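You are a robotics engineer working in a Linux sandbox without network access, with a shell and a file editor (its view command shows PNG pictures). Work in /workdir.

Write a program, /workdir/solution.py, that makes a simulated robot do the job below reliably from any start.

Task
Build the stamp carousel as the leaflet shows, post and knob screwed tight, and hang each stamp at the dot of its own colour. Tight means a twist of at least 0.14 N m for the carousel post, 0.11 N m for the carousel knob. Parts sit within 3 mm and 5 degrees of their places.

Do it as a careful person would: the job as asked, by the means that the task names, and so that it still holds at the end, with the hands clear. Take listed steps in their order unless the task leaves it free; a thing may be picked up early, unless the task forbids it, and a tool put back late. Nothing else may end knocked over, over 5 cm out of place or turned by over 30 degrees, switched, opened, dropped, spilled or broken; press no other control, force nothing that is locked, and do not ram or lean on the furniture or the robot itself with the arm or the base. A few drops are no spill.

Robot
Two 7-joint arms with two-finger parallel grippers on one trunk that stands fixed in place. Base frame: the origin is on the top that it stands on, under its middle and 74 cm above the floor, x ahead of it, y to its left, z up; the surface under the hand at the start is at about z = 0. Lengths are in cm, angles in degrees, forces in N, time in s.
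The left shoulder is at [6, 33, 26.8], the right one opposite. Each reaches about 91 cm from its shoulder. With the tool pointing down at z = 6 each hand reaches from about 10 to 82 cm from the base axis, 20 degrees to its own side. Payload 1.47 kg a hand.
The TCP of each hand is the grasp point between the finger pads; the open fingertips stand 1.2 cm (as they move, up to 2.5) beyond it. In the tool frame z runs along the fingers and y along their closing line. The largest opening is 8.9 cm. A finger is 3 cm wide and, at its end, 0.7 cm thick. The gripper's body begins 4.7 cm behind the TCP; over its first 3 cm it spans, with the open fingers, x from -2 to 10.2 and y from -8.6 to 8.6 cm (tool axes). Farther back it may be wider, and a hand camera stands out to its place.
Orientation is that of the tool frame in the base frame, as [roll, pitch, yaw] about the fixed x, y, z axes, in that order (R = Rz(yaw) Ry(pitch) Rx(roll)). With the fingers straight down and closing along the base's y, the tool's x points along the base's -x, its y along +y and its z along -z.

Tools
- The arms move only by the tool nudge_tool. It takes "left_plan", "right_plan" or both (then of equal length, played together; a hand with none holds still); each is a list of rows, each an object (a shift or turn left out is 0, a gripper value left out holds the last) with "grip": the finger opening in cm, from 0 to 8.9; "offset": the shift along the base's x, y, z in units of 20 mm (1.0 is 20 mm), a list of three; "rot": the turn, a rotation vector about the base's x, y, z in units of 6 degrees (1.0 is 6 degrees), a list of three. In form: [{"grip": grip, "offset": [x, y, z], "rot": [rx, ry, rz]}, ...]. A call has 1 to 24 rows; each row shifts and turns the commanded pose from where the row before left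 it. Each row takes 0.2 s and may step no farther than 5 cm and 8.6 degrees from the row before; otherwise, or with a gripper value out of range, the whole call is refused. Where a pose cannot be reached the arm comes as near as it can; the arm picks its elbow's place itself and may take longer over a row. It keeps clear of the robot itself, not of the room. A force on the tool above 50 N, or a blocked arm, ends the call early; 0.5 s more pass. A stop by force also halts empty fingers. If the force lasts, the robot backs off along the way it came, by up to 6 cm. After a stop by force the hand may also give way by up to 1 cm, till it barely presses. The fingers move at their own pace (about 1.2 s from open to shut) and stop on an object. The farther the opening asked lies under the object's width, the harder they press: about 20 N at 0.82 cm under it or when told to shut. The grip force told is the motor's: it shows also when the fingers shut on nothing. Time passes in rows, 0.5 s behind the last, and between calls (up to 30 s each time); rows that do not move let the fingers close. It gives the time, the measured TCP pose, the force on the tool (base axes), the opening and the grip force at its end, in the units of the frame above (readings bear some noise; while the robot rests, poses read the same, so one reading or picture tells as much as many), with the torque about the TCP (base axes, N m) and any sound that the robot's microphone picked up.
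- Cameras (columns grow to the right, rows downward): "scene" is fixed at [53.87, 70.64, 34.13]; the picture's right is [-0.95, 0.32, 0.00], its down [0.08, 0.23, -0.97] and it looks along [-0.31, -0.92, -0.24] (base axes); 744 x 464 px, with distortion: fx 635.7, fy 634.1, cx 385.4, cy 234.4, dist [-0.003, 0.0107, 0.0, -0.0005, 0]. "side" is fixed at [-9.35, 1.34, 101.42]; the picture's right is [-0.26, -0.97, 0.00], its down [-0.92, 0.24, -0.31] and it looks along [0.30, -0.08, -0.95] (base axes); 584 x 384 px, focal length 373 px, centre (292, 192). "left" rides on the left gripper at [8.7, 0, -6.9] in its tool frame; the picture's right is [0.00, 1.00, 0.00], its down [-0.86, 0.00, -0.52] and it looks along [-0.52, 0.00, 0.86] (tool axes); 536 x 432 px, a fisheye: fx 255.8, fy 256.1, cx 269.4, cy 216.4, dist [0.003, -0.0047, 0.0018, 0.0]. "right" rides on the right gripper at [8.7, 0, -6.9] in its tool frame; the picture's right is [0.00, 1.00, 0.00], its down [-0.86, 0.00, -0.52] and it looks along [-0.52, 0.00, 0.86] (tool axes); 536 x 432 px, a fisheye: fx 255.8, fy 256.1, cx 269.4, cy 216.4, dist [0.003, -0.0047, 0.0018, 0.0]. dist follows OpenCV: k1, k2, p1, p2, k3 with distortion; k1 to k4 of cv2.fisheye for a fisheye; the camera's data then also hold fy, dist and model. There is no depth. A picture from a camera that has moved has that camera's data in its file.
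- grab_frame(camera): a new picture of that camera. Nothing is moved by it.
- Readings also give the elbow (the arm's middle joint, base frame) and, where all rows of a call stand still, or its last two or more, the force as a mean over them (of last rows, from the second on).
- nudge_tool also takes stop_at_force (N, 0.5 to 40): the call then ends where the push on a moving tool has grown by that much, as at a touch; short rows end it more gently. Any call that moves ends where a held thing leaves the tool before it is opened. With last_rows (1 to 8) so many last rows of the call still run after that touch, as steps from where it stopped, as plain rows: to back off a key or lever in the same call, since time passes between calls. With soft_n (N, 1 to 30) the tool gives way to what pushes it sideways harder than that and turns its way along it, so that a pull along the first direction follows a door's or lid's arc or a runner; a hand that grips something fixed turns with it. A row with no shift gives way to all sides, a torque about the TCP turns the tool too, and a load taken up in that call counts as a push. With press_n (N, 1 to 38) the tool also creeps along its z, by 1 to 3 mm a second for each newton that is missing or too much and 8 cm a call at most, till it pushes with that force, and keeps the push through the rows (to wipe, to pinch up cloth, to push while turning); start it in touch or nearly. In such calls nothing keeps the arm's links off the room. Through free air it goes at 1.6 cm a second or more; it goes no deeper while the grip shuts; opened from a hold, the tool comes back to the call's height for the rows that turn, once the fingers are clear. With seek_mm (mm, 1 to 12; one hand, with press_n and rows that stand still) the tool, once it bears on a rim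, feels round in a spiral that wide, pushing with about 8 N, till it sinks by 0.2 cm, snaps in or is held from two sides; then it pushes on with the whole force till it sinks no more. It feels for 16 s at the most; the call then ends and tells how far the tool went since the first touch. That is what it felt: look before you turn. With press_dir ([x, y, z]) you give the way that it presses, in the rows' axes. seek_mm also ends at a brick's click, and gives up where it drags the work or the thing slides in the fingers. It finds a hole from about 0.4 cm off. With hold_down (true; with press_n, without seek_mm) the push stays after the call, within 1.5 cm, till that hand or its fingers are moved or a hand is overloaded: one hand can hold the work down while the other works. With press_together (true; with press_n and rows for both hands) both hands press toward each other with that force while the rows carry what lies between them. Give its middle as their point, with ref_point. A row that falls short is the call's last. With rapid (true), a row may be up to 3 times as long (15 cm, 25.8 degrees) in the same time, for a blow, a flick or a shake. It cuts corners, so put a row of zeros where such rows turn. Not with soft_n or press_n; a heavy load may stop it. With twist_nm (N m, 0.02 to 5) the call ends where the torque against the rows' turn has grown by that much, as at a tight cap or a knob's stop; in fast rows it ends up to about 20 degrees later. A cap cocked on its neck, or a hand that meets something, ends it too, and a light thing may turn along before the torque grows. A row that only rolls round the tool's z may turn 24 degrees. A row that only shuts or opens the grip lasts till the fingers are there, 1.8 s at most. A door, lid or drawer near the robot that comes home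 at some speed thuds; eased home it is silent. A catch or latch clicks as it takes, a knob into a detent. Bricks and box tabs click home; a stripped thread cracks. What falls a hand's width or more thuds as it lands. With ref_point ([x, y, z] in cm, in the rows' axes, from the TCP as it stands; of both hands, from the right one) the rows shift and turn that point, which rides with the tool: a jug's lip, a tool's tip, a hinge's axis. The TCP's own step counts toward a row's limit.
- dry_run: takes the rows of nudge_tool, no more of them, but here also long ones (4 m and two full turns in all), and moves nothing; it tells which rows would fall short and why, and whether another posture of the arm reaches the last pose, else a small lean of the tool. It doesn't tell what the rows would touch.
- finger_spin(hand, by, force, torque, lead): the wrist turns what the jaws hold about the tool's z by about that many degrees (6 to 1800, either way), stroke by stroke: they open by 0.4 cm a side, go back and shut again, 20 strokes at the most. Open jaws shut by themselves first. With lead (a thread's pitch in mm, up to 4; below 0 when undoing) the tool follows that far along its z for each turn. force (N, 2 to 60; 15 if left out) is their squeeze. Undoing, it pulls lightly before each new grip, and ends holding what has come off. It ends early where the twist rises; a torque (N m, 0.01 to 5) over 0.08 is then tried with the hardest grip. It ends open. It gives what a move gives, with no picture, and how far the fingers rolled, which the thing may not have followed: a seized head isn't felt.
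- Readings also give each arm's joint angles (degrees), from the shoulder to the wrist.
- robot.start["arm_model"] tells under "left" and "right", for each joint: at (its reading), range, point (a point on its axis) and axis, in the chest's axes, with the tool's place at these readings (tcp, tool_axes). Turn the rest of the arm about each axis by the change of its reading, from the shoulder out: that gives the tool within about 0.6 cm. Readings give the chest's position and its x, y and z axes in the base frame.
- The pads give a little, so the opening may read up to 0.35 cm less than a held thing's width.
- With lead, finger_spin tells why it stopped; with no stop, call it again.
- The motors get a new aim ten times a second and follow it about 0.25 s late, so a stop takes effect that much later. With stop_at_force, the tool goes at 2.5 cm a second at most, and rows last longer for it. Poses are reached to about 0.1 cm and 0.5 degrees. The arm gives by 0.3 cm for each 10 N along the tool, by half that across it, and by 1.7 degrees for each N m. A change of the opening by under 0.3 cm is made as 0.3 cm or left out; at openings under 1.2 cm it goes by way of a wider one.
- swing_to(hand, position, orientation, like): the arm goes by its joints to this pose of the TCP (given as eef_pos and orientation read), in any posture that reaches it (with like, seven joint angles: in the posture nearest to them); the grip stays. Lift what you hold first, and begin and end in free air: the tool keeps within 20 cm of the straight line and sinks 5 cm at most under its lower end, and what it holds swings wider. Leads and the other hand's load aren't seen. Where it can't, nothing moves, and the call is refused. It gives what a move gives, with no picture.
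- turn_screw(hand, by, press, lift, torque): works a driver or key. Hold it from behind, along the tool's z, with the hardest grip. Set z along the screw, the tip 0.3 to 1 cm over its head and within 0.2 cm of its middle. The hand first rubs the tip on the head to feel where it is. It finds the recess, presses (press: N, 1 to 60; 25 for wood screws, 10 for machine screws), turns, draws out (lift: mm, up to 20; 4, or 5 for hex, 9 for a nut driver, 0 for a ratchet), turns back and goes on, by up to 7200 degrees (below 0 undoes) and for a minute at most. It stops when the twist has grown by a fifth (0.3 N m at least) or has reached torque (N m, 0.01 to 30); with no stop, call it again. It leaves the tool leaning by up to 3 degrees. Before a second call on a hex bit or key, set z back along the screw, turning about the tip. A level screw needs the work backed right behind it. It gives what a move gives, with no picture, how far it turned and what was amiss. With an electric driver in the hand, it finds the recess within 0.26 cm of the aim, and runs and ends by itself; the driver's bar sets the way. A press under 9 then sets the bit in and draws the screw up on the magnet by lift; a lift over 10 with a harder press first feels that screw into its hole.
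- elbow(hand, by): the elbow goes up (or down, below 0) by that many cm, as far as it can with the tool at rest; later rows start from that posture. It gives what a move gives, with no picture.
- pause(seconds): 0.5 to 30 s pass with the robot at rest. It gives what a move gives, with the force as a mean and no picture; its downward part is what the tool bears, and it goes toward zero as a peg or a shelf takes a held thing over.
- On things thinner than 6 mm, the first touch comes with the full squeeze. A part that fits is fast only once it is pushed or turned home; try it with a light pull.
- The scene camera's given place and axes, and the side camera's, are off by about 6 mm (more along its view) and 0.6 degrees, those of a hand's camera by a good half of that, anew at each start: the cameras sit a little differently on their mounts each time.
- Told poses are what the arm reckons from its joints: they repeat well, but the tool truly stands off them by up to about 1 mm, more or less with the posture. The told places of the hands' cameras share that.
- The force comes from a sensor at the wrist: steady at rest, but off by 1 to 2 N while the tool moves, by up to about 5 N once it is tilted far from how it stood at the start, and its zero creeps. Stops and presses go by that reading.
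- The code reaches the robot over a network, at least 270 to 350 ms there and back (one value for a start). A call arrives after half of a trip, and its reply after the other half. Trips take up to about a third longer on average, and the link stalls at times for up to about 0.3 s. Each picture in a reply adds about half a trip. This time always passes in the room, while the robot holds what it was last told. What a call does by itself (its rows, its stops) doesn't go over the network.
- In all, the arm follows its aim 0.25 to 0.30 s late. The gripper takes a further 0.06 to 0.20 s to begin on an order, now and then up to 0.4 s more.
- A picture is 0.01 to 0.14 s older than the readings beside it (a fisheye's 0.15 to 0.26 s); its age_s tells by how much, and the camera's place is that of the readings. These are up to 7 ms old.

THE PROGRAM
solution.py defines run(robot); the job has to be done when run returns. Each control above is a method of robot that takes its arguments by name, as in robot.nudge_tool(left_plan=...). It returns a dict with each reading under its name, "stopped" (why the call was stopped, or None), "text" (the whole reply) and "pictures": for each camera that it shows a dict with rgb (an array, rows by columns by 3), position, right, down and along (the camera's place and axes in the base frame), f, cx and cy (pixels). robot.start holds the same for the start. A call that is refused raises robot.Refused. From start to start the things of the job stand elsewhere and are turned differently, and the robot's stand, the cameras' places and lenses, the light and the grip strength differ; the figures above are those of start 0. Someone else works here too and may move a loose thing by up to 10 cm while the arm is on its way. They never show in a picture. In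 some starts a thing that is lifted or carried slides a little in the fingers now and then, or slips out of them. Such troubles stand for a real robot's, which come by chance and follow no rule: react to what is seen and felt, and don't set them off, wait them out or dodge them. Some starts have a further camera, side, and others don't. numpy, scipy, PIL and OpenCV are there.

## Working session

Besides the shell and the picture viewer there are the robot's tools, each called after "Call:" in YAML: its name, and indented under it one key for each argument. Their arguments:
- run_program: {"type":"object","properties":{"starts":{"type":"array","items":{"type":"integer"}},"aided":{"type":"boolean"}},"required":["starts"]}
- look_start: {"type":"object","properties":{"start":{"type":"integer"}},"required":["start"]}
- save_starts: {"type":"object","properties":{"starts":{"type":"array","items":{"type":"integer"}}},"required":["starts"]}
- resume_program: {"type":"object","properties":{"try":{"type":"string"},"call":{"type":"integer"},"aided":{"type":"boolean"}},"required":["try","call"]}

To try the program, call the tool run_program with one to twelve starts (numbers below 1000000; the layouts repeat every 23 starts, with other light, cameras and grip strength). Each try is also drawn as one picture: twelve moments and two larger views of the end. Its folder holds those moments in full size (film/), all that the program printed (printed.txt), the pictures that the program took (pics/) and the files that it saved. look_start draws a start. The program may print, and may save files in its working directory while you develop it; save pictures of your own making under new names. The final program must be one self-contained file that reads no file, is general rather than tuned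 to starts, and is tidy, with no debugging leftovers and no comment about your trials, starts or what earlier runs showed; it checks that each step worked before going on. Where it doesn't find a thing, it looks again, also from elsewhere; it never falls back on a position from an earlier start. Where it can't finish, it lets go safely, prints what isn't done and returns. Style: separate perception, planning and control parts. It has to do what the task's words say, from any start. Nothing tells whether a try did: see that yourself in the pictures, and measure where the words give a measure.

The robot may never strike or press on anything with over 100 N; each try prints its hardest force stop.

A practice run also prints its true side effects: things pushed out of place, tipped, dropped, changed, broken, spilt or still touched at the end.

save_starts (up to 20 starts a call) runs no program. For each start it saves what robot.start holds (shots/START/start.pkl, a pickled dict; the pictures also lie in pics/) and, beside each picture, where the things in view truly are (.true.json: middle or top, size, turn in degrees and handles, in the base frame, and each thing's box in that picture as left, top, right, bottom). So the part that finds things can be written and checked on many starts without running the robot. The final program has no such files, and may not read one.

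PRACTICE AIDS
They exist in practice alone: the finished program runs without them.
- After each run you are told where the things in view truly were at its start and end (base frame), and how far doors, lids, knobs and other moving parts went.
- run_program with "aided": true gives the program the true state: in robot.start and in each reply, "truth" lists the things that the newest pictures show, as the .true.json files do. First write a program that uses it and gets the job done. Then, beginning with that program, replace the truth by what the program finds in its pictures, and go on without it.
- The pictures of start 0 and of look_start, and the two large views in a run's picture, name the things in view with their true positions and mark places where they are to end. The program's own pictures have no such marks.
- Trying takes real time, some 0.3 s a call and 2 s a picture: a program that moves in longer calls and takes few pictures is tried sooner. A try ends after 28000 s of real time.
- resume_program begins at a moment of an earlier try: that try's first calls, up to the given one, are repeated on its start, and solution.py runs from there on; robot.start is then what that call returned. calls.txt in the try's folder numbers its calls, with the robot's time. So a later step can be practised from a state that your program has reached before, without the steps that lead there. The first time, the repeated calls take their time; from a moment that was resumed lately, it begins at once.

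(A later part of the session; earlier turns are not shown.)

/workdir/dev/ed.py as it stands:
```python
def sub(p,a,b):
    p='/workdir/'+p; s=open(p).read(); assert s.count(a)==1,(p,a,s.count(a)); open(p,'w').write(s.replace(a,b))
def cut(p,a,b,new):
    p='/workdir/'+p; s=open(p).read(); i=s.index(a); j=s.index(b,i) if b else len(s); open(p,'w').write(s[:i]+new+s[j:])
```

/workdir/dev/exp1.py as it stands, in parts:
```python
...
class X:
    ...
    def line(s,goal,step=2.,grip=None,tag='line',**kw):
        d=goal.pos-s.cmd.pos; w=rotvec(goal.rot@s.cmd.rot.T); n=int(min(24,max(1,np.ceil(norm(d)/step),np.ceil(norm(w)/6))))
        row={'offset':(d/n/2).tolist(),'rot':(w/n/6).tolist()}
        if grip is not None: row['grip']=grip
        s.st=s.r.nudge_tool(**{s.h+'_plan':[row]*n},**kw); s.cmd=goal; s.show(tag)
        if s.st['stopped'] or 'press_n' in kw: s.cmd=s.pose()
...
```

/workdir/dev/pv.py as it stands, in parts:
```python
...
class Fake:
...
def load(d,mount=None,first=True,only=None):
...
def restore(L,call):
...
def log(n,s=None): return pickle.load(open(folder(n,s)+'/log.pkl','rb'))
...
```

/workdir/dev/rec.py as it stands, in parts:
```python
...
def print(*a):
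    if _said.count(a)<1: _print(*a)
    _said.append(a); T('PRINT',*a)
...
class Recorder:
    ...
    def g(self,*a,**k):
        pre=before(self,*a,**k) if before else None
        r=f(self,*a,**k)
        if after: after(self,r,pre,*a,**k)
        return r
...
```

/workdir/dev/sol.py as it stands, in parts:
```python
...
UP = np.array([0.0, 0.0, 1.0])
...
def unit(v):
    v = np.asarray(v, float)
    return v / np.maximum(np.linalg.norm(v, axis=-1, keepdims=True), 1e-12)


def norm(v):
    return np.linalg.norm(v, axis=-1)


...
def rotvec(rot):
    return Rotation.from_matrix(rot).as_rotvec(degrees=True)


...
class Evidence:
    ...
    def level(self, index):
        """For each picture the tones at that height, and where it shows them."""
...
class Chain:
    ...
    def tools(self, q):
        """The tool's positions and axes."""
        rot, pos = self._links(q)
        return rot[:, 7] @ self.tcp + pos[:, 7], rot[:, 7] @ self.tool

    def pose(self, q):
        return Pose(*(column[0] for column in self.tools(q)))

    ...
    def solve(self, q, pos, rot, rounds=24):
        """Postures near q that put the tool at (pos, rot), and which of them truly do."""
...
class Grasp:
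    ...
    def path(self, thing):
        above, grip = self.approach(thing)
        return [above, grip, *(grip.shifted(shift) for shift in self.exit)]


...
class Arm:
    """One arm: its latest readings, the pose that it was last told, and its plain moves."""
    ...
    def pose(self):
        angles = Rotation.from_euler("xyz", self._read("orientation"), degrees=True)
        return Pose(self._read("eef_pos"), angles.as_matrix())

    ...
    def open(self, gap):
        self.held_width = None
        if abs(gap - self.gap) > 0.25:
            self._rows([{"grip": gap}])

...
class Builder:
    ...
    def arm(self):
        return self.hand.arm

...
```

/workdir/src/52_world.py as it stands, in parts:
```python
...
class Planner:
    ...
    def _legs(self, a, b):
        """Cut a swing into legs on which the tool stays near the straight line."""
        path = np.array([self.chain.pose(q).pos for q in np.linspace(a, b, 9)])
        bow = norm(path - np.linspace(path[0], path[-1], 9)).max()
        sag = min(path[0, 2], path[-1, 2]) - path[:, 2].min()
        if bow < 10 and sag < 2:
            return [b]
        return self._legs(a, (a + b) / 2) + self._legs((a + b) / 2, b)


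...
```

```bash
cd /workdir/dev && cat > t_sw4.py <<'E'
from pv import *
rows=[]; meta=[]
for d in sorted(glob.glob('/workdir/runs/03[3-9]*')+glob.glob('/workdir/runs/0[45]*')):
    if not os.path.exists(d+'/log.pkl'): continue
    L=pickle.load(open(d+'/log.pkl','rb'))
    if 'arm_model' not in L['start']: continue
    A=Arm(Fake(L['start']),'right'); K=A.chain
    for i,(n,k,c) in enumerate(L['calls'],1):
        if n=='swing_to' and k['hand']=='right' and not c.get('stopped'):
            a,b=A.joints,np.array(k['like']); ref='refused' in c
            P,R=K.tools(np.linspace(a,b,21)); g=R[:,2,:]
            ang=lambda u,v: np.degrees(np.arccos(np.clip((u*v).sum(-1),-1,1)))
            loaded=A.reading['right_finger_force']>8
            dev=0 if ref else np.abs(np.array(c['right_joint angles'])-b).max()
            dt=0 if ref or L['calls'][i-2][0]!='swing_to' or 'clock' not in L['calls'][i-2][2] else c['clock']-L['calls'][i-2][2]['clock']-np.abs(a-b).max()/50
            rows.append([ref,loaded,ang(g[0],g[-1]),ang(g,g[0]).max(),ang(g,unit(np.linspace(g[0],g[-1],21))).max(),dev,dt]); meta.append((d.split('/')[-1],i))
        if 'right_joint angles' in c: A.reading=c
X=np.array(rows); pickle.dump((X,meta),open('/tmp/sw4.pkl','wb'))
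for loaded in (0,1):
  print('loaded',loaded)
  for lo,hi in ((0,2),(2,4),(4,6),(6,8),(8,10),(10,12),(12,15),(15,20),(20,25),(25,30),(30,90)):
    m=(X[:,1]==loaded)&(X[:,4]>=lo)&(X[:,4]<hi); ok=m&(X[:,0]==0)
    if ok.any(): print(lo,hi,m.sum(),'refused',int(X[m,0].sum()),'dev med %.1f p90 %.1f max %.1f'%tuple(np.percentile(X[ok,5],(50,90,100))))
print('ref loaded ends fromstart fromlin dev dt')
for x,m in sorted(zip(X.tolist(),meta),key=lambda p:p[0][4]):
    if x[1] and (x[4]>10 or x[0] or x[5]>6): print(m,np.round(x,1))
E
python3 t_sw4.py
```

```text
loaded 0
0 2 4922 refused 2 dev med 1.0 p90 3.3 max 19.2
2 4 1366 refused 1 dev med 1.2 p90 3.4 max 17.6
4 6 635 refused 0 dev med 1.3 p90 3.6 max 10.8
6 8 393 refused 0 dev med 1.2 p90 3.6 max 28.8
8 10 334 refused 0 dev med 1.5 p90 4.2 max 7.7
10 12 152 refused 1 dev med 1.2 p90 3.8 max 12.2
12 15 159 refused 0 dev med 1.0 p90 3.8 max 15.7
15 20 178 refused 0 dev med 1.0 p90 3.8 max 10.6
20 25 154 refused 0 dev med 1.0 p90 2.8 max 5.9
25 30 61 refused 0 dev med 0.6 p90 4.1 max 11.3
30 90 66 refused 0 dev med 1.6 p90 4.8 max 10.7
loaded 1
0 2 2245 refused 0 dev med 1.1 p90 3.5 max 9.8
2 4 453 refused 4 dev med 1.1 p90 3.7 max 11.7
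4 6 199 refused 3 dev med 1.3 p90 4.1 max 8.6
6 8 126 refused 2 dev med 1.2 p90 3.9 max 10.8
8 10 111 refused 2 dev med 1.9 p90 4.3 max 9.0
10 12 33 refused 3 dev med 1.4 p90 4.1 max 5.3
12 15 37 refused 0 dev med 1.2 p90 3.2 max 9.2
15 20 29 refused 1 dev med 1.2 p90 3.3 max 4.5
20 25 18 refused 1 dev med 1.5 p90 2.7 max 5.4
25 30 23 refused 2 dev med 0.8 p90 4.9 max 6.9
30 90 26 refused 11 dev med 0.8 p90 4.6 max 6.9
ref loaded ends fromstart fromlin dev dt
('047_start94', 646) [0.  1.  0.1 0.1 0.  8.3 1. ]
('034_start27', 273) [0.  1.  0.3 0.3 0.1 9.4 1.1]
('042_start68', 320) [0.  1.  3.1 3.1 0.1 8.  2. ]
('035_start40', 266) [0.  1.  1.8 1.8 0.1 6.9 1.8]
('039_start58', 226) [0.  1.  6.  6.  0.2 7.6 1.2]
('033_start15', 308) [0.  1.  0.5 0.5 0.2 6.2 0. ]
('034_start27', 272) [0.  1.  0.1 0.2 0.2 7.2 0. ]
('033_start17', 191) [0.  1.  0.6 0.6 0.2 9.8 1.9]
('039_start60', 299) [0.  1.  0.8 0.8 0.2 7.6 1.1]
('035_start45', 182) [0.  1.  2.1 2.1 0.2 6.9 1.9]
('042_start71', 41) [0.  1.  0.1 0.3 0.2 6.1 0. ]
('052_start116', 563) [0.  1.  0.  0.2 0.3 7.8 0. ]
('047_start97', 513) [0.  1.  0.1 0.3 0.3 7.5 0. ]
('043_start74', 269) [0.  1.  0.1 0.4 0.4 8.9 0. ]
('035_start24', 481) [0.  1.  0.2 0.4 0.5 9.5 1. ]
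('036_start50', 209) [0.  1.  0.1 0.6 0.5 7.  0. ]
('043_start74', 218) [0.  1.  4.2 4.2 0.6 7.4 1.2]
('036_start41', 544) [0.  1.  0.1 0.6 0.7 8.  0. ]
('043_start78', 479) [0.  1.  2.6 2.6 0.7 7.3 0. ]
('035_start42', 587) [ 0.   1.  12.3 12.3  0.7  6.4  1. ]
('035_start44', 619) [0.  1.  0.2 0.8 0.8 7.2 0. ]
('042_start72', 1010) [ 0.   1.  17.3 17.3  0.8  7.3  1. ]
('047_start99', 140) [0.  1.  4.6 4.6 1.  6.  1.9]
('036_start46', 105) [0.  1.  7.  7.  1.1 8.8 1.1]
('043_start80', 346) [ 0.   1.  20.2 20.2  1.2  6.9  0. ]
('039_start55', 267) [0.  1.  3.8 3.8 1.5 6.8 1.1]
('047_start103', 260) [0.  1.  2.5 2.5 1.6 6.9 0. ]
('036_start51', 238) [0.  1.  1.7 2.1 1.6 6.1 1. ]
('036_start46', 234) [0.  1.  0.2 1.8 1.7 7.1 0. ]
('036_start47', 264) [0.  1.  0.2 1.9 2.  6.3 0. ]
('034_start31', 63) [ 0.   1.  13.6 13.6  2.   7.4  0. ]
('033_start22', 177) [0.  1.  4.6 4.6 2.1 9.8 1.2]
('047_start89', 433) [ 0.   1.  55.7 55.7  2.3  7.3  0.9]
('034_start35', 585) [0.  1.  2.7 2.7 2.3 6.1 1. ]
('036_start48', 435) [ 0.   1.   4.2  4.2  2.4 11.7  0. ]
('039_start54', 127) [ 0.   1.  27.2 27.2  2.4  9.7  1. ]
('034_start32', 302) [0.  1.  0.2 2.3 2.4 6.4 0. ]
('047_start103', 262) [ 1.   1.  12.8 12.8  2.4  0.   0. ]
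('036_start50', 269) [0.  1.  0.2 2.7 2.6 6.4 0. ]
('039_start62', 197) [0.  1.  8.9 8.9 2.7 6.3 1.2]
('035_start42', 585) [ 1.   1.  24.5 24.5  2.7  0.   0. ]
('034_start26', 231) [ 1.   1.  34.8 34.8  3.   0.   0. ]
('042_start72', 310) [ 1.   1.  22.1 22.1  3.1  0.   0. ]
('034_start32', 565) [ 0.   1.  10.3 10.3  3.6  7.8  0. ]
('036_start46', 104) [0.  1.  6.9 7.9 4.5 6.2 0. ]
('043_start80', 201) [1.  1.  6.6 8.5 4.7 0.  0. ]
('043_start80', 348) [ 1.   1.  18.4 18.4  5.2  0.   0. ]
('043_start74', 329) [ 0.   1.  17.8 17.8  5.2  7.6  1.1]
('047_start89', 218) [ 1.   1.  15.8 15.8  5.6  0.   0. ]
('042_start69', 107) [0.  1.  0.2 5.8 5.7 8.6 0. ]
('042_start66', 306) [ 1.   1.  31.6 31.6  6.1  0.   0. ]
('036_start48', 198) [0.  1.  4.1 4.9 6.4 6.7 0.9]
('035_start44', 423) [ 0.   1.  44.7 44.7  6.9 10.8  1.2]
('034_start31', 62) [ 1.   1.  18.  18.   7.8  0.   0. ]
('042_start65', 595) [ 1.   1.  47.7 47.7  8.6  0.   0. ]
('035_start38', 550) [0.  1.  0.2 9.2 9.2 6.3 0. ]
('039_start57', 365) [ 0.   1.  10.4 15.5  9.3  9.   1. ]
('042_start72', 309) [ 1.   1.  29.6 29.6  9.9  0.   0. ]
('035_start42', 564) [ 0.   1.   0.3 10.2 10.1  0.4  0. ]
('047_start93', 579) [ 0.   1.   5.  11.4 10.3  1.1  0. ]
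('039_start54', 536) [ 0.   1.  22.7 22.7 10.3  2.6  0. ]
('047_start97', 206) [ 0.   1.   8.7 13.8 10.3  5.3  0. ]
('052_start116', 241) [ 0.   1.   7.3 14.2 10.3  1.1  0. ]
('036_start41', 241) [ 0.   1.   0.1 10.3 10.3  1.   0. ]
('034_start25', 619) [ 0.   1.  25.8 25.8 10.4  1.   0. ]
('043_start74', 236) [ 0.   1.   9.  14.1 10.5  5.   0. ]
('042_start72', 693) [ 0.   1.  19.8 19.8 10.6  0.9  0. ]
('035_start42', 584) [ 1.   1.  43.9 43.9 10.6  0.   0. ]
('034_start41', 485) [ 0.   1.   0.2 10.8 10.7  0.9  0. ]
('042_start72', 290) [ 0.   1.   2.6 10.3 10.7  4.3  0. ]
('052_start116', 352) [ 0.   1.  27.  27.  10.9  0.5  1.1]
('043_start80', 204) [ 0.   1.  47.2 47.2 10.9  0.8  1.8]
('042_start72', 567) [ 0.   1.  85.7 85.7 11.   0.9  2. ]
('042_start65', 594) [ 0.   1.  37.9 37.9 11.   2.3  0. ]
('042_start72', 710) [ 0.   1.  34.7 34.7 11.   3.6  1.1]
('035_start42', 583) [ 0.   1.  53.4 53.4 11.   0.9  0. ]
('047_start93', 207) [ 0.   1.  31.7 31.7 11.1  1.8  1.2]
('043_start77', 44) [ 1.   1.  24.  24.  11.1  0.   0. ]
('042_start65', 283) [ 0.   1.  62.9 62.9 11.1  2.7  0. ]
('042_start64', 254) [ 0.   1.   0.2 11.1 11.1  1.1  0. ]
('042_start67', 514) [ 0.   1.   0.9 11.1 11.1  3.7  1.2]
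('035_start24', 182) [ 0.   1.  23.7 25.3 11.3  2.9  0. ]
('043_start73', 233) [ 0.   1.  27.2 27.2 11.3  1.2  1.1]
('047_start112', 254) [ 0.   1.   0.3 11.2 11.3  3.6  0. ]
('043_start74', 217) [ 0.   1.   4.  11.6 11.4  1.   0. ]
('034_start35', 372) [ 1.   1.  27.6 27.7 11.5  0.   0. ]
('034_start35', 351) [ 0.   1.  26.2 26.2 11.6  3.2  0. ]
('043_start73', 232) [ 0.   1.  26.9 26.9 11.6  1.6  0. ]
('047_start103', 265) [ 0.   1.   4.  12.2 11.6  2.7  2. ]
('034_start33', 186) [ 0.   1.   0.2 11.7 11.7  1.2  0. ]
('036_start41', 570) [ 0.   1.   1.2 12.1 12.   4.   1. ]
('042_start72', 619) [ 0.   1.  38.2 38.2 12.   0.2  1.1]
('039_start58', 191) [ 0.   1.  29.2 31.3 12.1  5.9  0. ]
('042_start72', 747) [ 0.   1.  55.3 55.3 12.1  3.2  0. ]
('052_start116', 351) [ 0.   1.  26.5 26.7 12.1  1.1  0. ]
('047_start93', 206) [ 0.   1.  33.8 33.8 12.1  1.1  0. ]
('047_start89', 756) [ 0.   1.  14.5 14.5 12.1  1.1  1.2]
('043_start80', 268) [ 0.   1.   3.4 11.1 12.2  3.2  0. ]
('034_start41', 543) [ 0.   1.   6.  10.7 12.4  0.6  0. ]
('042_start64', 316) [ 0.   1.   0.3 12.3 12.4  1.   0. ]
('036_start38', 252) [ 0.   1.  25.6 26.1 12.4  1.8  1. ]
('035_start42', 232) [ 0.   1.   7.5 15.9 12.5  0.6  0. ]
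('039_start54', 326) [ 0.   1.   0.9 12.7 12.6  1.1  0. ]
('034_start31', 355) [ 0.   1.   3.1 12.3 12.9  1.4  0. ]
('042_start66', 192) [ 0.   1.   4.  13.2 13.   3.5  0. ]
('052_start118', 244) [ 0.   1.  33.5 33.5 13.1  0.6  1.1]
('033_start22', 236) [ 0.   1.   7.1 14.4 13.1  1.6  0. ]
('047_start93', 226) [ 0.   1.   7.9 17.3 13.1  2.   0. ]
('043_start76', 527) [ 0.   1.  15.9 20.  13.2  0.4  0. ]
('033_start23', 208) [ 0.   1.   9.6  9.9 13.4  0.3  1.3]
('034_start25', 656) [ 0.   1.  41.3 41.3 13.5  1.8  0. ]
('036_start46', 212) [ 0.   1.   7.5 16.7 13.5  0.2  0. ]
('052_start118', 361) [ 0.   1.   5.5 16.2 13.5  3.   0. ]
('047_start96', 268) [ 0.   1.  31.  31.  13.6  0.8  0. ]
('052_start116', 584) [ 0.   1.   9.6 17.5 13.8  2.4  0. ]
('035_start41', 315) [ 0.   1.  37.5 37.5 13.8  1.2  1.1]
('042_start72', 756) [ 0.   1.  87.9 87.9 14.   0.4  0. ]
('047_start93', 347) [ 0.   1.  19.3 23.2 14.1  1.   0. ]
('047_start96', 269) [ 0.   1.  31.  31.  14.1  0.9  0.9]
('039_start56', 184) [ 0.   1.   0.3 14.3 14.2  1.7  0. ]
('042_start72', 1018) [ 0.   1.  73.9 73.9 14.4  2.4  1.2]
('039_start54', 344) [ 0.   1.   0.1 14.6 14.5  1.1  0. ]
('042_start72', 973) [ 0.   1.  73.6 73.6 14.6  0.4  0. ]
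('042_start72', 628) [ 0.   1.  86.3 86.3 14.8  1.4  0. ]
('047_start95', 471) [ 0.   1.   0.1 14.9 14.9  3.1  0. ]
('034_start31', 639) [ 0.   1.  19.2 22.4 14.9  1.8  0. ]
('043_start80', 347) [ 0.   1.  29.3 29.6 15.   9.2  1.2]
('042_start72', 566) [ 0.   1.  45.6 45.6 15.   1.6  1.1]
('043_start79', 352) [ 0.   1.  32.9 32.9 15.   0.9  0. ]
('039_start56', 205) [ 0.   1.   3.5 16.4 15.2  1.5  1.3]
('042_start64', 532) [ 0.   1.   1.9 15.3 15.2  1.2  0. ]
('043_start79', 353) [ 0.   1.  33.  33.  15.3  2.8  1.1]
('042_start70', 511) [ 0.   1.   0.2 15.4 15.3  4.4  0. ]
('047_start103', 216) [ 0.   1.  52.5 52.5 15.4  1.4  1.9]
('042_start72', 1175) [ 0.   1.  62.8 62.8 15.6  2.5  1.3]
('034_start35', 375) [ 0.   1.  27.4 28.7 15.8  1.   1. ]
('034_start33', 523) [ 0.   1.  26.4 26.4 15.9  2.8  1.2]
('042_start67', 163) [ 0.   1.  11.  19.9 15.9  0.7  0. ]
('047_start111', 288) [ 0.   1.   0.  15.9 15.9  0.4  0. ]
('034_start32', 244) [ 0.   1.  35.4 35.4 16.   0.6  0. ]
('033_start22', 276) [ 0.   1.  36.7 36.7 16.1  0.7  1. ]
('036_start47', 515) [ 0.   1.   0.2 16.3 16.3  4.5  0. ]
('035_start24', 503) [ 0.   1.   0.1 16.7 16.6  4.3  0. ]
('033_start7', 243) [ 0.   1.  11.4 18.2 16.7  1.5  0. ]
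('034_start32', 245) [ 0.   1.  35.7 35.7 16.8  0.1  0.9]
('033_start7', 569) [ 0.   1.  17.  22.9 17.2  1.   0. ]
('042_start72', 720) [ 0.   1.  55.5 55.5 17.4  2.   1. ]
('033_start22', 277) [ 1.   1.  37.5 37.7 17.8  0.   0. ]
('043_start80', 269) [ 0.   1.  42.1 42.1 17.8  2.7  0.9]
('034_start35', 226) [ 0.   1.   1.5 17.2 18.   1.6  0. ]
('042_start72', 982) [ 0.   1.  83.5 83.5 18.4  1.2  1.2]
('036_start51', 181) [ 0.   1.   0.1 18.9 18.9  0.3  0. ]
('039_start62', 156) [ 0.   1.  48.9 48.9 19.5  0.5  0.9]
('035_start41', 297) [ 0.   1.  69.5 69.5 19.5  1.7  1.1]
('033_start28', 567) [ 0.   1.   4.6 21.1 19.5  1.   0. ]
('039_start62', 155) [ 0.   1.  48.9 48.9 19.6  0.9  0. ]
('035_start44', 184) [ 0.   1.   1.8 19.5 19.9  1.2  0. ]
('043_start82', 502) [ 0.   1.  66.9 66.9 20.1  0.3  0. ]
('043_start80', 270) [ 0.   1.  41.1 41.1 20.2  3.1  1.1]
('043_start82', 503) [ 0.   1.  63.3 63.3 20.2  0.5  1. ]
('042_start72', 1139) [ 0.   1.  68.  68.  20.3  0.5  1.2]
('039_start58', 435) [ 0.   1.  59.4 59.4 20.5  0.2  0. ]
('042_start72', 1131) [ 0.   1.  88.7 88.7 20.7  2.   1.4]
('047_start103', 215) [ 0.   1.  58.5 58.5 20.9  0.8  0. ]
('035_start42', 56) [ 0.   1.  29.9 32.5 21.   2.2  0. ]
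('043_start81', 221) [ 1.   1.  31.  35.1 21.5  0.   0. ]
('043_start81', 220) [ 0.   1.  31.2 31.2 21.6  1.8  0. ]
('037_start38', 84) [ 0.   1.  77.8 77.8 23.3  1.   0.9]
('035_start41', 296) [ 0.   1.  70.7 70.7 23.7  1.7  0. ]
('034_start25', 133) [ 0.   1.  35.  41.4 23.8  1.5  0. ]
('042_start72', 1166) [ 0.   1.  60.  60.  23.9  0.2  0. ]
('035_start38', 562) [ 0.   1.  74.1 74.1 24.2  5.4  0. ]
('042_start72', 576) [ 0.   1.  73.  73.  24.4  0.7  1.3]
('042_start68', 346) [ 0.   1.  12.1 25.3 24.5  2.4  0. ]
('042_start72', 1304) [ 0.   1.  71.5 71.5 24.7  2.5  1.5]
('042_start70', 321) [ 0.   1.   0.5 24.9 25.1  3.8  0.8]
('042_start65', 598) [ 0.   1.  54.5 54.5 25.1  0.7  1.5]
('047_start103', 361) [ 0.   1.  37.9 44.8 25.1  5.5  2.3]
('035_start38', 506) [ 0.   1.  60.  60.  25.1  0.2  0.9]
('039_start54', 248) [ 0.   1.   0.1 25.2 25.3  0.5  0. ]
('042_start72', 923) [ 0.   1.  86.8 86.8 25.7  0.9  1. ]
('034_start35', 350) [ 1.   1.   0.9 26.2 26.2  0.   0. ]
('042_start72', 665) [ 0.   1.  95.3 95.3 26.3  0.8  0. ]
('035_start43', 188) [ 0.   1.   2.7 26.5 26.6  4.9  0. ]
('047_start112', 218) [ 0.   1.   3.2 27.  26.9  0.2  0. ]
('034_start36', 499) [ 0.   1.  71.8 71.8 26.9  0.7  0. ]
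('043_start73', 231) [ 1.   1.   0.5 26.9 27.1  0.   0. ]
('033_start15', 494) [ 0.   1.  63.2 63.2 27.2  0.6  1. ]
('034_start36', 500) [ 0.   1.  69.8 69.8 27.3  1.8  1. ]
('035_start38', 505) [ 0.   1.  60.2 60.2 27.8  0.2  0. ]
('039_start61', 488) [ 0.   1.  64.3 64.3 27.8  0.9  1. ]
('034_start39', 442) [ 0.   1.  11.8 30.4 28.   1.6  0. ]
('042_start72', 1009) [ 0.   1.  84.7 84.7 28.3  1.9  0. ]
('035_start42', 589) [ 0.   1.  59.6 60.5 28.3  0.4  1.5]
('039_start61', 513) [ 0.   1.  71.3 71.3 28.7  0.2  1.5]
('042_start72', 932) [ 0.   1.  68.7 69.3 29.2  3.4  1.2]
('039_start58', 225) [ 0.   1.   5.9 29.9 29.7  6.9  0. ]
('033_start15', 493) [ 0.   1.  63.5 63.5 29.9  0.3  0. ]
('039_start61', 487) [ 0.   1.  64.4 64.4 30.7  0.2  0. ]
('047_start96', 267) [ 1.   1.   0.1 31.  31.   0.   0. ]
('039_start62', 454) [ 0.   1.  10.9 33.  31.   0.4  0. ]
('034_start39', 670) [ 0.   1.   7.5 32.1 31.1  0.2  0. ]
('047_start93', 205) [ 1.   1.  19.2 34.9 31.5  0.   0. ]
('039_start55', 306) [ 0.   1.   0.2 31.6 31.7  0.6  0. ]
('043_start79', 351) [ 1.   1.   0.1 32.9 32.9  0.   0. ]
('037_start38', 15) [ 0.   1.  30.1 48.5 33.9  5.5  0. ]
('043_start78', 333) [ 1.   1.   0.1 34.3 34.3  0.   0. ]
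('047_start89', 430) [ 1.   1.  93.2 93.2 34.7  0.   0. ]
('037_start38', 48) [ 0.   1.  30.2 48.8 34.9  0.2  0. ]
('047_start89', 372) [ 0.   1.  21.2 40.  35.   6.9  1. ]
('047_start112', 273) [ 0.   1.  17.5 36.7 35.4  3.3  1. ]
('039_start61', 512) [ 0.   1.  71.1 71.8 39.3  1.1  0. ]
('047_start89', 338) [ 0.   1.  87.9 87.9 41.6  1.1  0. ]
('043_start77', 630) [ 0.   1.  87.9 87.9 44.3  1.3  0. ]
('039_start57', 123) [ 0.   1.  35.  60.9 45.1  0.1  1.1]
('035_start30', 678) [ 0.   1.  87.9 87.9 47.5  2.5  0. ]
('042_start72', 1375) [ 0.   1.  95.4 95.4 48.   0.8  0. ]
('034_start27', 596) [ 0.   1.  87.8 87.8 52.1  0.2  0. ]
('035_start38', 504) [ 1.   1.   0.1 60.2 60.1  0.   0. ]
('043_start82', 501) [ 1.   1.  47.7 72.6 62.7  0.   0. ]
('033_start15', 492) [ 1.   1.   0.1 63.5 63.5  0.   0. ]
('039_start61', 486) [ 1.   1.   0.1 64.4 64.4  0.   0. ]
('035_start41', 295) [ 1.   1.  50.1 75.2 68.   0.   0. ]
('034_start36', 498) [ 1.   1.  27.  73.3 70.2  0.   0. ]
```

```bash
cd /workdir/dev && cat > t_116c.py <<'E'
from pv import *
L=log(52,116); b=restore(L,206); arm=b.arm; K=arm.chain
a=arm.joints; like=np.array(L['calls'][206][1]['like']); q=np.array(L['calls'][206][2]['right_joint angles'])
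print('start',a,'\nreal ',q); g=K.pose(a).rot[2]
def lev(f):
    p=K.pose(a+f*(like-a)); r=Rotation.align_vectors([UP],[p.rot@g])[0].as_matrix(); return p.pos,r@p.rot
pq=K.pose(q)
for f in (.19,.2,.21):
    ql=a+f*(like-a); print(f,'lin',ql,'\n  IK from lin',K.solve(ql,*lev(f))[0],lev(f)[0]-pq.pos,rotvec(lev(f)[1]@pq.rot.T))
c=a; d=a
for f in np.linspace(0,.21,22)[1:]:
    c=K.solve(c,*lev(f))[0][0]; d=K.solve(d+.01*(like-a),*lev(f))[0][0]
print('continued',c,'\ncontinued+step',d)
E
python3 t_116c.py
```

```text
start [ 23.4 -57.6  56.4 157.3  26.8  71.9  93.9] 
real  [ 34.  -60.7  52.3 161.2  30.3  59.3  49.2]
0.19 lin [ 21.97 -43.65  53.28 148.65  22.51  71.59  50.09] 
  IK from lin [[ 33.79 -60.76  52.88 160.96  29.83  60.47  54.27]] [-0.15 -0.38 -0.21] [ 0.29  0.03 -4.7 ]
0.2 lin [ 21.89 -42.91  53.11 148.2   22.28  71.57  47.78] 
  IK from lin [[ 34.18 -60.75  52.52 161.19  30.1   59.75  51.83]] [-0.15 -0.17 -0.12] [ 0.29  0.04 -2.23]
0.21 lin [ 21.82 -42.18  52.95 147.74  22.06  71.56  45.47] 
  IK from lin [[ 34.56 -60.71  52.15 161.42  30.39  59.03  49.35]] [-0.14  0.05 -0.03] [0.29 0.05 0.24]
continued [ 40.46 -55.23  46.87 162.12  22.49  55.78  55.9 ] 
continued+step [ 35.18 -60.06  51.61 161.5   29.53  58.62  50.06]
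```

```bash
cd /workdir/dev && cat > e.py <<'E'
from ed import *
sub('src/52_world.py','''        """Cut a swing into legs on which the tool stays near the straight line."""
        path = np.array([self.chain.pose(q).pos for q in np.linspace(a, b, 9)])
        bow = norm(path - np.linspace(path[0], path[-1], 9)).max()
        sag = min(path[0, 2], path[-1, 2]) - path[:, 2].min()
        if bow < 10 and sag < 2:
''','''        """Cut a swing into legs on which the tool stays near the straight line and its lean changes evenly.

        On longer ones the robot would leave the planned way to keep a load level.
        """
        path, axes = self.chain.tools(np.linspace(a, b, 9))
        bow, sway = (norm(line - np.linspace(line[0], line[-1], 9)).max() for line in (path, axes[:, 2]))
        sag = min(path[0, 2], path[-1, 2]) - path[:, 2].min()
        if bow < 10 and sag < 2 and sway < np.radians(3.0):
''')
E
python3 e.py; cd ..; ls runs/044_start89; grep -n "PRINT\|heard [^N]" runs/044_start89/trace.txt | cut -c1-200 | head -20; sed -n 262,280p runs/048_start118/calls.txt; cat runs/050_start118/printed.txt | cut -c1-400 | head
```

```text
calls.txt
film
film.png
pics
printed.txt
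solution.py
262 645.8 s swing_to
263 647.1 s pause
264 647.5 s grab_frame
265 648.8 s nudge_tool
266 651.3 s nudge_tool
267 653.0 s nudge_tool
268 657.0 s nudge_tool
269 659.0 s swing_to
270 660.7 s swing_to
271 662.1 s pause
272 662.4 s grab_frame
273 665.9 s nudge_tool
274 668.6 s nudge_tool
275 671.0 s nudge_tool
276 672.6 s nudge_tool
277 674.7 s nudge_tool
278 676.1 s pause
279 676.4 s grab_frame
280 679.8 s swing_to
{'stopped': "stopped in row 5 (right hand): the force on the tool changed by as much as was asked; the commanded pose now lies on the row's line, as far along as the tool got", 'clock': 671.0, 'left_eef_pos': [12.03, 68.0, 38.04], 'left_joint angles': [-17.6, -35.9, -42.3, 113.1, -23.4, 94.6, 124.1], 'right_eef_pos': [27.46, -23.48, 10.83], 'right_orientation': [180.0, 0.6, 4.0], 'right_contact_fogrep: runs/044_start89/trace.txt: No such file or directory
```

```bash
cd /workdir && cat src/10_kit.py src/54_grasp.py
```

```text
# Colours as (lightness, red over green, blue over green): logarithms, against the bare table.
# Each has a middle value and the leeway on either side of it.
PAINTS = {
    "bare": ((0.0, 0.0, 0.0), (0.45, 0.015, 0.02)), "dark": ((-1.55, -0.02, 0.02), (0.8, 0.06, 0.1)),
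    "wood": ((-0.72, 0.19, -0.3), (0.45, 0.1, 0.2)), "sheet": ((-0.3, -0.04, 0.09), (0.35, 0.03, 0.05)),
    "plate": ((-0.4, -0.1, 0.14), (0.35, 0.03, 0.04)), "steel": ((-0.52, -0.02, 0.02), (0.24, 0.05, 0.07)),
    "blue": ((-0.7, -0.5, 0.95), (0.4, 0.29, 0.42)), "orange": ((-0.65, 0.68, -1.2), (0.4, 0.2, 0.7)),
    "white": ((0.1, -0.01, 0.02), (0.35, 0.03, 0.04)), "green": ((-0.93, -1.0, -0.75), (0.4, 0.48, 0.35)),
    "purple": ((-0.7, 0.6, 1.0), (0.4, 0.29, 0.4)), "red": ((-0.82, 1.3, -0.06), (0.45, 0.55, 0.18)),
    "black": ((-1.2, 0.0, -0.01), (0.5, 0.06, 0.11)), "yellow": ((-0.48, 0.13, -1.5), (0.47, 0.07, 0.8)),
    "teal": ((-0.65, -1.35, 0.04), (0.4, 0.69, 0.08)), "brown": ((-1.05, 0.34, -0.3), (0.28, 0.08, 0.16)),
    "grey": ((-0.58, -0.035, 0.05), (0.22, 0.025, 0.045)), "pink": ((-0.23, 0.56, 0.33), (0.3, 0.13, 0.1))}
UPRIGHT = Pose(np.zeros(3))
ON_PLATE = Pose(1.2 * UP)


def lying(height, tilt=90.0, spin=0.0):
    """A resting pose with the axis tipped toward x and its lower end that high."""
    return Pose(height * UP, turn((0, 1, 0), tilt) @ turn(UP, spin))


ANY_LEAN = (0, -20, 20, -40, 40, -55, 55)
PAD_DEPTH = 1.75
SPARE = 1.7


@dataclass(frozen=True)
class Handle:
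    """Where and how a part is gripped."""
    height: float                               # on the part's axis
    width: float
    leans: tuple = ANY_LEAN                     # of the tool, the best first
    floor: float = 0.3                          # the least height for the fingertips
    sides: tuple = tuple(range(0, 360, 15))     # that the hand's camera may be on
    on_pads: tuple = (1.4, PAD_DEPTH)           # how far toward the pads' lower edge, and beyond the TCP
    spare: float = SPARE                        # by how much the open fingers exceed the width
    slants: tuple = (1.0,)                      # of the way in: 1 is along the fingers, 0 straight down
    offset: Pose = UPRIGHT                      # of a grip that is not square on the axis
    lean_step: int = 15                         # between the leans that are tried on a lying part

    def by_the_tips(self):
        """The same grip with the fingers hardly reaching past the part, for where there is little room."""
        return replace(self, leans=(-35, 35, -25, 25, -45, 45, -55, 55, 70), floor=min(self.floor, 0.5),
                       sides=tuple(np.arange(0, 360, 7.5)), on_pads=(-0.9, 2.0), spare=0.9, slants=(1.0, 0.0))


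def endwise(length, *places):
    """Grips on a lying part that close along its axis over its lowest length, at these places beside the axis."""
    return [Handle(length / 2, length, sides=(0, 180), on_pads=(edge, PAD_DEPTH), spare=1.2, lean_step=5,
                   offset=Pose(np.array([0, place, 0]), turn((1, 0, 0), 90))) for edge in (0, -0.9) for place in places]


class Shape:
    """A part of the kit. It stands on z = 0 with its axis along z.

    barrels are cylinders (end, end, radius) that enclose it, and period is the least turn about z
    after which it looks the same (0: any). It stands in one of the poses stands and is gripped by
    its handle; it may come to lie in one of falls and is then gripped by one of its side_handles,
    or, only to get it out of a corner, by one of its end_handles.
    """

    def __init__(self, name, solids, barrels, handle=None, side_handles=(), end_handles=(),
                 stands=(UPRIGHT,), falls=(), period=0):
        self.name, self.solids, self.period, self.stands, self.falls = name, solids, period, stands, falls
        self.handle, self.side_handles, self.end_handles = handle, side_handles or [handle], list(end_handles)
        self.barrels = np.array([np.r_[a, b, radius] for a, b, radius in barrels], float)
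        self.height = max(solid.high[2] for solid in solids)

    def outline(self, eye):
        return tuple(np.vstack(column) for column in zip(*(solid.outline(eye) for solid in self.solids)))

    def filling(self):
        """Points strewn through each painted solid."""
        rng = np.random.default_rng(0)
        strewn = [(solid, rng.uniform(solid.low, solid.high, (1500, 3))) for solid in self.solids if solid.paint]
        return [(solid, points[solid.contains(points)]) for solid, points in strewn]

    def hull(self):
        """Points that span the part."""
        return scattered(np.vstack([points for _, points in self.filling]), 36)

    def radius(self):
        return norm(self.hull[:, :2]).max() + 0.1

    def probes(self):
        """Points well inside the part, with the paint that they show from every side."""
        found = []
        for solid, points in self.filling:
            margin = np.minimum(0.35, 0.3 * (solid.high - solid.low))
            for shift in np.vstack([np.diag(margin), -np.diag(margin)]):
                points = points[((points + shift > solid.low) & (points + shift < solid.high)).all(1)]
                points = points[solid.contains(points + shift)]
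            found.append((solid.paint, scattered(points, 24 if solid.paint == "sheet" else 10)))
        return found

    @property
    def lying_probes(self):
        """The probes, with those that show only when the part lies."""
        return self.probes


def scattered(points, count):
    """Some of the points, as far from each other as may be."""
    chosen, apart = [], norm(points - points.mean(0))
    for _ in range(count):
        chosen.append(points[apart.argmax()])
        apart = np.minimum(apart, norm(points - chosen[-1]))
    return np.array(chosen)


def barrel(radius, bottom, top):
    return bottom * UP, top * UP, radius


class Stamp(Shape):
    """A knob stamp; its label faces along x."""
    WIDTH, BLOCK_TOP, KNOB_RADIUS = 1.9, 1.3, 1.12

    def __init__(self, colour, length, knob_bottom, top):
        self.length, self.knob_bottom = length, knob_bottom
        r, droop = self.KNOB_RADIUS, np.degrees((length / 2 - self.KNOB_RADIUS) / (top - 2.0))
        knob = Handle(top - 1.05, 2.25, floor=knob_bottom + 0.5)
        super().__init__(f"{colour} stamp", [
            Prism("wood", rectangle(self.WIDTH, length), 0.15, self.BLOCK_TOP),
            Lathe("wood", (0.4, 1.0), (0.4, knob_bottom + 0.3)),
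            Lathe(colour, (r - 0.25, knob_bottom), (r, knob_bottom + 0.35), (r, top - 0.72),
                  (r - 0.22, top - 0.25), (r - 0.72, top))],
            [*(((x, -length / 2, 0.65), (x, length / 2, 0.65), 0.82) for x in (-0.42, 0.42)),
             barrel(0.4, 0, top), barrel(r, knob_bottom, top)],
            knob, [knob, Handle(0.7, self.WIDTH, sides=(90, 270)), Handle(0.7, length, sides=(0, 180))],
            endwise(self.BLOCK_TOP, 2.05, -2.05),
            falls=[lying(0.95, 88.0), lying(length / 2 + 0.2, 90.0 + droop, 90.0)], period=180)

    def probes(self):
        """The neck counts with the block, which the label may cover."""
        (wood, block), _, knob = super().probes
        return [(wood, np.vstack([block, np.linspace(1.6 * UP, (self.knob_bottom - 1) * UP, 6)])), knob]

    @property
    def lying_probes(self):
        return self.probes + [("wood", np.linspace(2.3 * UP, (self.knob_bottom - 0.8) * UP, 4))]


class ForkDisc(Shape):
    """A disc with a hub and a fork for each stamp; colours run anticlockwise from x."""
    THICKNESS, HUB_TOP, DOT_RADIUS = 0.22, 2.2, 0.76

    def __init__(self, name, reach, core, hub, leans, colours, stamp_size):
        self.reach, self.colours = reach, colours
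        self.stamps = [Stamp(colour, *stamp_size) for colour in colours]
        self.seat = reach - 1.6
        self.bearings = np.arange(len(colours)) * 360 / len(colours)
        self.dots = heading(self.bearings) * (reach - 3.55) + self.THICKNESS * UP
        arm, slot, root = 1.26, 0.48, reach - 2.1
        half = [(np.sqrt(core ** 2 - arm ** 2), arm), (reach - 0.25, arm), (reach, arm - 0.2), (reach, slot + 0.25),
                (reach - 0.5, slot), (root + 0.3, slot), (root + 0.05, slot / 2)]
        fork = np.array([(x, -y, 0) for x, y in half] + [(x, y, 0) for x, y in half[::-1]])
        plan = np.vstack([fork @ turn(UP, bearing).T for bearing in self.bearings])[:, :2]
        super().__init__(name, [
            Prism("sheet", plan, 0.0, self.THICKNESS), Lathe("dark", (hub, 0.0), (hub, self.HUB_TOP)),
            Circles(self.dots, self.DOT_RADIUS), Circles([self.HUB_TOP * UP], 0.52)],
            [barrel(reach, 0, 0.3), barrel(hub, 0, self.HUB_TOP)], Handle(1.4, 2 * hub, leans, 0.5), period=360)

    def probes(self):
        return super().probes + [(colour, dot[None]) for colour, dot in zip(self.colours, self.dots)]

    def place_of(self, stamp):
        """How the stamp hangs in its fork: block across the fork, label outward."""
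        bearing = self.bearings[self.stamps.index(stamp)]
        return Pose(self.seat * heading(bearing) + (self.THICKNESS - stamp.knob_bottom) * UP, turn(UP, bearing))


FOOT = Shape("foot", [Lathe("dark", (5.7, 0.0), (6.0, 0.3), (6.0, 0.95), (1.5, 1.8)),
                      Lathe(None, (0.38, 1.7), (0.38, 2.8))], [barrel(6.0, 0, 1.8), barrel(0.4, 0, 2.8)])
POST = Shape("post", [Lathe("steel", (1.2, 0.0), (1.2, 5.8)), Lathe("steel", (0.48, 5.6), (0.48, 16.35)),
                      Lathe(None, (0.3, 16.2), (0.3, 17.3))],
             [barrel(1.2, 0, 5.8), barrel(0.5, 0, 16.35), barrel(0.3, 0, 17.3)],
             Handle(11.65, 1.0), [Handle(4.6, 2.4)], stands=(UPRIGHT, ON_PLATE), falls=[lying(1.2)])
COLLAR = Handle(2.6, 2.4, (-46, -54, 66))
SPACER = Shape("spacer", [Lathe("dark", (1.03, 0.0), (1.03, 6.2)), Circles([6.2 * UP], 0.53)], [barrel(1.05, 0, 6.2)],
               Handle(4.25, 2.1), end_handles=endwise(6.2, 0), stands=(UPRIGHT, ON_PLATE), falls=[lying(1.03)])
KNOB = Shape("knob", [Lathe("dark", (0.84, 0.0), (0.84, 1.25)),
                      Lathe("dark", (1.3, 1.2), (1.5, 1.37), (1.5, 2.3), (1.25, 2.58))], [barrel(1.5, 0, 2.6)],
             Handle(1.7, 3.0, ANY_LEAN[:5]), end_handles=endwise(2.58, 0),
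             stands=(UPRIGHT, ON_PLATE), falls=[lying(1.5), lying(2.58, 180.0)])
PEG_PLATE = Shape("peg plate", [Prism("plate", rectangle(10.4, 5.0), 0.0, 1.2)],
                  [((-5.2, y, 0.6), (5.2, y, 0.6), 0.8) for y in (-1.8, -0.6, 0.6, 1.8)], period=180)
LARGE_DISC = ForkDisc("large disc", 8.1, 4.0, 1.2, (40, 48),
                      ["blue", "orange", "white", "green", "purple", "red", "black", "yellow"], (4.0, 4.55, 6.65))
SMALL_DISC = ForkDisc("small disc", 6.1, 2.2, 1.15, (0, 20), ["teal", "brown", "grey", "pink"], (3.0, 3.95, 6.1))
DISC_OF = {stamp: disc for disc in (LARGE_DISC, SMALL_DISC) for stamp in disc.stamps}
KIT = [FOOT, PEG_PLATE, POST, LARGE_DISC, SMALL_DISC, *DISC_OF, SPACER, KNOB]

# The stack on the foot: the height of each part's lower end, and of the tip that it goes over.
SEAT = {POST: 1.8, LARGE_DISC: 7.6, SPACER: 9.8, SMALL_DISC: 16.0, KNOB: 18.3}
TIP = {shape: FOOT.height if shape is POST else SEAT[POST] + POST.height for shape in SEAT}
def tool_rotation(camera_side, lean=0.0):
    """Fingers down with the camera toward that azimuth; a positive lean lifts the camera."""
    return turn(UP, camera_side - 180) @ turn((0, 1, 0), lean) @ TOOL_DOWN


def view_options(point, distance, sides, lean):
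    """Tool poses that have the point in the middle of the picture, from one of the sides or near it."""
    sight = CAMERA_AT + distance * turn((0, -1, 0), CAMERA_LEAN) @ UP
    return [(abs(aside) / 30 + abs(tip) / 15, [Pose(point - rot @ sight, rot)], None)
            for side in sides for aside in (0, -25, 25, -50, 50) for tip in (0, 15)
            for rot in [tool_rotation(side + aside, lean + tip)]]


@dataclass(frozen=True, eq=False)
class Grasp:
    """A way to hold a part: the tool's pose in the part's frame, and the shifts that then bring the part clear."""
    pose: Pose
    width: float
    spare: float = SPARE
    slant: float = 1.0
    cost: float = 0.0
    exit: tuple = ()

    @property
    def opening(self):
        return self.width + self.spare

    def approach(self, thing):
        """Tool poses from above the neighbours, where the camera sees the thing, in to the grasp."""
        grip = thing.pose @ self.pose
        way_in, top = unit(grip.axis * (self.slant, self.slant, 1)), max(thing.hull[:, 2].max() + 3.5, 9.5)
        back = (top - grip((0, 0, fingertip(self.opening)))[2]) / max(-way_in[2], 0.3)
        return [grip.shifted(-min(back, 10.0) * way_in), grip]

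    def path(self, thing):
        above, grip = self.approach(thing)
        return [above, grip, *(grip.shifted(shift) for shift in self.exit)]


def grasp_at(thing, handle, side, lean, slant, cost):
    """The grasp by a handle, kept above its floor; side and lean are in the part's frame."""
    rot, up = handle.offset.rot @ tool_rotation(side, lean), thing.pose.rot[2]
    up = unit(up - (up @ rot[:, 1]) * rot[:, 1])
    edge, depth = handle.on_pads
    pose = Pose(handle.offset.pos + handle.height * UP - rot @ (-edge * up @ rot[:, 0], 0, depth), rot)
    corners = pose([(x, y * (handle.width / 2 + 1), fingertip(handle.width)) for x in (-1.5, 1.5) for y in (-1, 1)])
    too_low = max(0.3 - thing.pose(corners)[:, 2].min(), thing.stands * (handle.floor - corners[:, 2].min()), 0)
    return Grasp(pose.shifted(too_low * up), handle.width, handle.spare, slant, cost)


def grasps(thing, handle):
    """The ways to take a thing by a handle. One that lies is best taken aslant, so that it can be stood up."""
    if thing.stands:
        half = 1 / 60 if thing.shape in DISC_OF else 0
        return [grasp_at(thing, handle, side, lean, slant,
                         abs(lean - handle.leans[0]) / 15 + half * abs(wrap(side, 180)))
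                for side, lean, slant in itertools.product(handle.sides, handle.leans, handle.slants)]
    return [grasp_at(thing, handle, side, lean, slant,
                     max(abs(lean), 180 - tool.tilt) / 15 + 8 * abs(tool.rot[2, 1]) + 1 - slant)
            for side, lean, slant in itertools.product(handle.sides, range(-180, 180, handle.lean_step), (1.0, 0.0))
            for tool in [thing.pose @ handle.offset @ Pose(np.zeros(3), tool_rotation(side, lean))]
            if tool.tilt > 115 and abs(tool.rot[2, 1]) < 0.3]


def exits(thing, bench, obstacles):
    """Shifts that bring a thing clear: out of its fork, or straight up, or else first to a side."""
    def room(points):
        return np.minimum.reduce([obstacles.to_things(points), obstacles.to_room(points), obstacles.to_robot(points)])

    def leeway(shifts):
        way = np.array([pose(thing.hull) for pose, _ in walk([UPRIGHT, *map(Pose, shifts)], 0.4)])
        return min((room(way) - room(thing.hull).clip(None, 0.3)).min() + 0.15, room(way[-1]).min() - 0.3)

    if thing.shape in bench.mounted:
        seat = bench.seat(thing.shape)
        outward = (2.35 - seat.inverse()(thing.hull)[:, 0].min()) * heading(seat.yaw)
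        return [(UP, UP + outward, 5 * UP + outward)]
    rise, away = max(8.0 - thing.hull[:, 2].min(), 1.0), azimuth(thing.middle - bench.seat(POST).pos)
    upward = [((rise + more) * UP,) for more in (0, 6, 12)]
    sideways = [(first * UP, first * UP + aside, max(rise, first) * UP + aside)
                for side in heading(away + np.array([0, 45, -45, 90, -90, 135, -135, 180]))
                for aside in (5 * side, 9 * side) for first in (3, 0.8, 0.3)]
    free = [shifts for shifts in upward + sideways if leeway(shifts) > 0]
    return free or [max(upward + sideways, key=leeway)]


# A route is a list of poses of the held part: the first is where it is measured, the last its place.

BESIDE = {POST: 6.5, LARGE_DISC: 9.2, SPACER: 2.1, SMALL_DISC: 0.0, KNOB: 2.6}


def stack_routes(bench, shape):
    """Down over the foot's stud or the post, from beside it so that the camera sees the tip."""
    seat = bench.seat(shape)
    places = [seat @ Pose.upright(0, 0, yaw=yaw) for yaw in ([0] if shape is SMALL_DISC else range(0, 360, 20))]
    return [[place.shifted((TIP[shape] + rise - SEAT[shape]) * UP) for rise in (3.2, 2.6)] + [place]
            for place in places]


def hanging_routes(bench, stamp):
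    """Down outside the fork, in along its slot, and round so far that the two discs line up."""
    disc, seat = DISC_OF[stamp], bench.seat(stamp)
    seat = Pose.upright(*seat.pos, seat.yaw)
    outside = seat.shifted((disc.reach - disc.seat + 1.7) * seat.rot[:, 0] + UP)
    lag = wrap(bench.seat(disc).yaw - bench.things[disc].pose.yaw) if disc is SMALL_DISC else 0.0
    place = seat.turned(turn(UP, np.clip(lag, -20, 20)), bench.things[disc].pose.pos)
    return [[outside.shifted(4.0 * UP), outside, seat.shifted(UP), place.shifted(UP), place]]


def free_spots(bench, obstacles, near, radius, away_from, count=3):
    """Poses on the table with that much room, away from the carousel and some other points, and near one."""
    points = grid(np.arange(14, 47, 2.0), bench.room.walls[0].point[1] + np.arange(10, 72, 2.0)).reshape(-1, 3)
    room = np.minimum.reduce([obstacles.to_things(points + 1.5 * UP), obstacles.to_room(points) - 3,
                              obstacles.to_robot(points + 5 * UP) - 5,
                              *(norm(points - point) - 12 for point in (bench.seat(POST).pos, *away_from))])
    cramped = (radius + 6 - room).clip(0) + (22 - norm(points - RIGHT_FLANGE)).clip(0) / 3
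    cost, spots = np.where(room > radius + 1, cramped + norm(points - near) / 25, np.inf), []
    while len(spots) < count and np.isfinite(cost).any():
        spots.append(points[cost.argmin()])
        cost[norm(points - spots[-1]) < 7] = np.inf
    return [Pose.upright(*spot, yaw) for spot in spots for yaw in range(0, 360, 45)]


def handy_spots(planner, spots, now):
    """Those of the spots where a part that lies along x can be taken from its top end, to be stood up."""
    grips = {spot: Pose(spot((3.5, 0, 3.0)), tool_rotation(spot.yaw + 180, 50)) for spot in spots}
    options = [(0.0, [grip.shifted(-10 * grip.axis), grip], spot) for spot, grip in grips.items()]
    return list(dict.fromkeys(spot for _, _, spot in planner.choices(options, now, len(spots))))


def table_routes(spots, shape, rests):
    """Down onto one of the spots, to rest there in one of the given ways."""
    spins = range(0, 360, 180 if shape.period else 90)
    rests = [rest @ Pose.upright(0, 0, yaw=spin) for rest in rests for spin in (spins if rest.tilt else [0])]
    centred = [rest.shifted(-rest(shape.height / 2 * UP) * (1, 1, 0)) for rest in rests]
    return [[(spot @ rest).shifted(8.0 * UP), spot @ rest] for spot in spots for rest in centred]


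def tool_path(route, hold, shape):
    """The tool's poses along a route, given the held part's pose in the tool's frame."""
    path = [pose @ hold.inverse() for pose in route]
    if shape in SEAT and len(route) > 2:
        path[0] = path[0].shifted(-BESIDE[shape] * heading(path[0].yaw))
    return path


def route_is_free(route, shape, obstacles):
    points = np.array([pose(shape.hull) for pose, _ in walk(route, 1.0)])
    return min(obstacles.to_things(points).min(), obstacles.to_room(points).min()) > 0.4


def plan_place(planner, shape, hold, routes, now, enough=4):
    """Choices for bringing a held part to its place; the tag is the number of the route."""
    return planner.choices([(0.0, tool_path(route, hold, shape), k) for k, route in enumerate(routes)], now, enough)


def plan_pick(planner, thing, handle, ways_clear, routes, now):
    """Choices for taking a thing so that it can then go along one of the routes; the tag is the grasp."""
    def can_follow(grasp):
        return any(planner.tool_clearance(tool_path(route, grasp.pose.inverse(), thing.shape)) > 0 for route in routes)

    def with_exit(grasp):
        whole = (replace(grasp, exit=shifts, cost=grasp.cost + len(shifts) - 1) for shifts in ways_clear)
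        return next((grasp for grasp in whole if planner.tool_clearance(grasp.path(thing)) > 0), None)

    open_grasps = [grasp for grasp in grasps(thing, handle) if planner.tool_clearance(grasp.path(thing)) > 0]
    options = [(grasp.cost, grasp.path(thing), grasp)
               for grasp in map(with_exit, filter(can_follow, open_grasps)) if grasp]
    while choices := planner.choices(options, now):
        onward = {}
        for _, posture, grasp in choices:
            if grasp not in onward:
                onward[grasp] = plan_place(planner, thing.shape, grasp.pose.inverse(), routes, posture, 1)
        good = [(cost + onward[grasp][0][0], posture, grasp) for cost, posture, grasp in choices if onward[grasp]]
        yield from sorted(good, key=lambda choice: choice[0])
        options = [option for option in options if option[2] not in onward]
```

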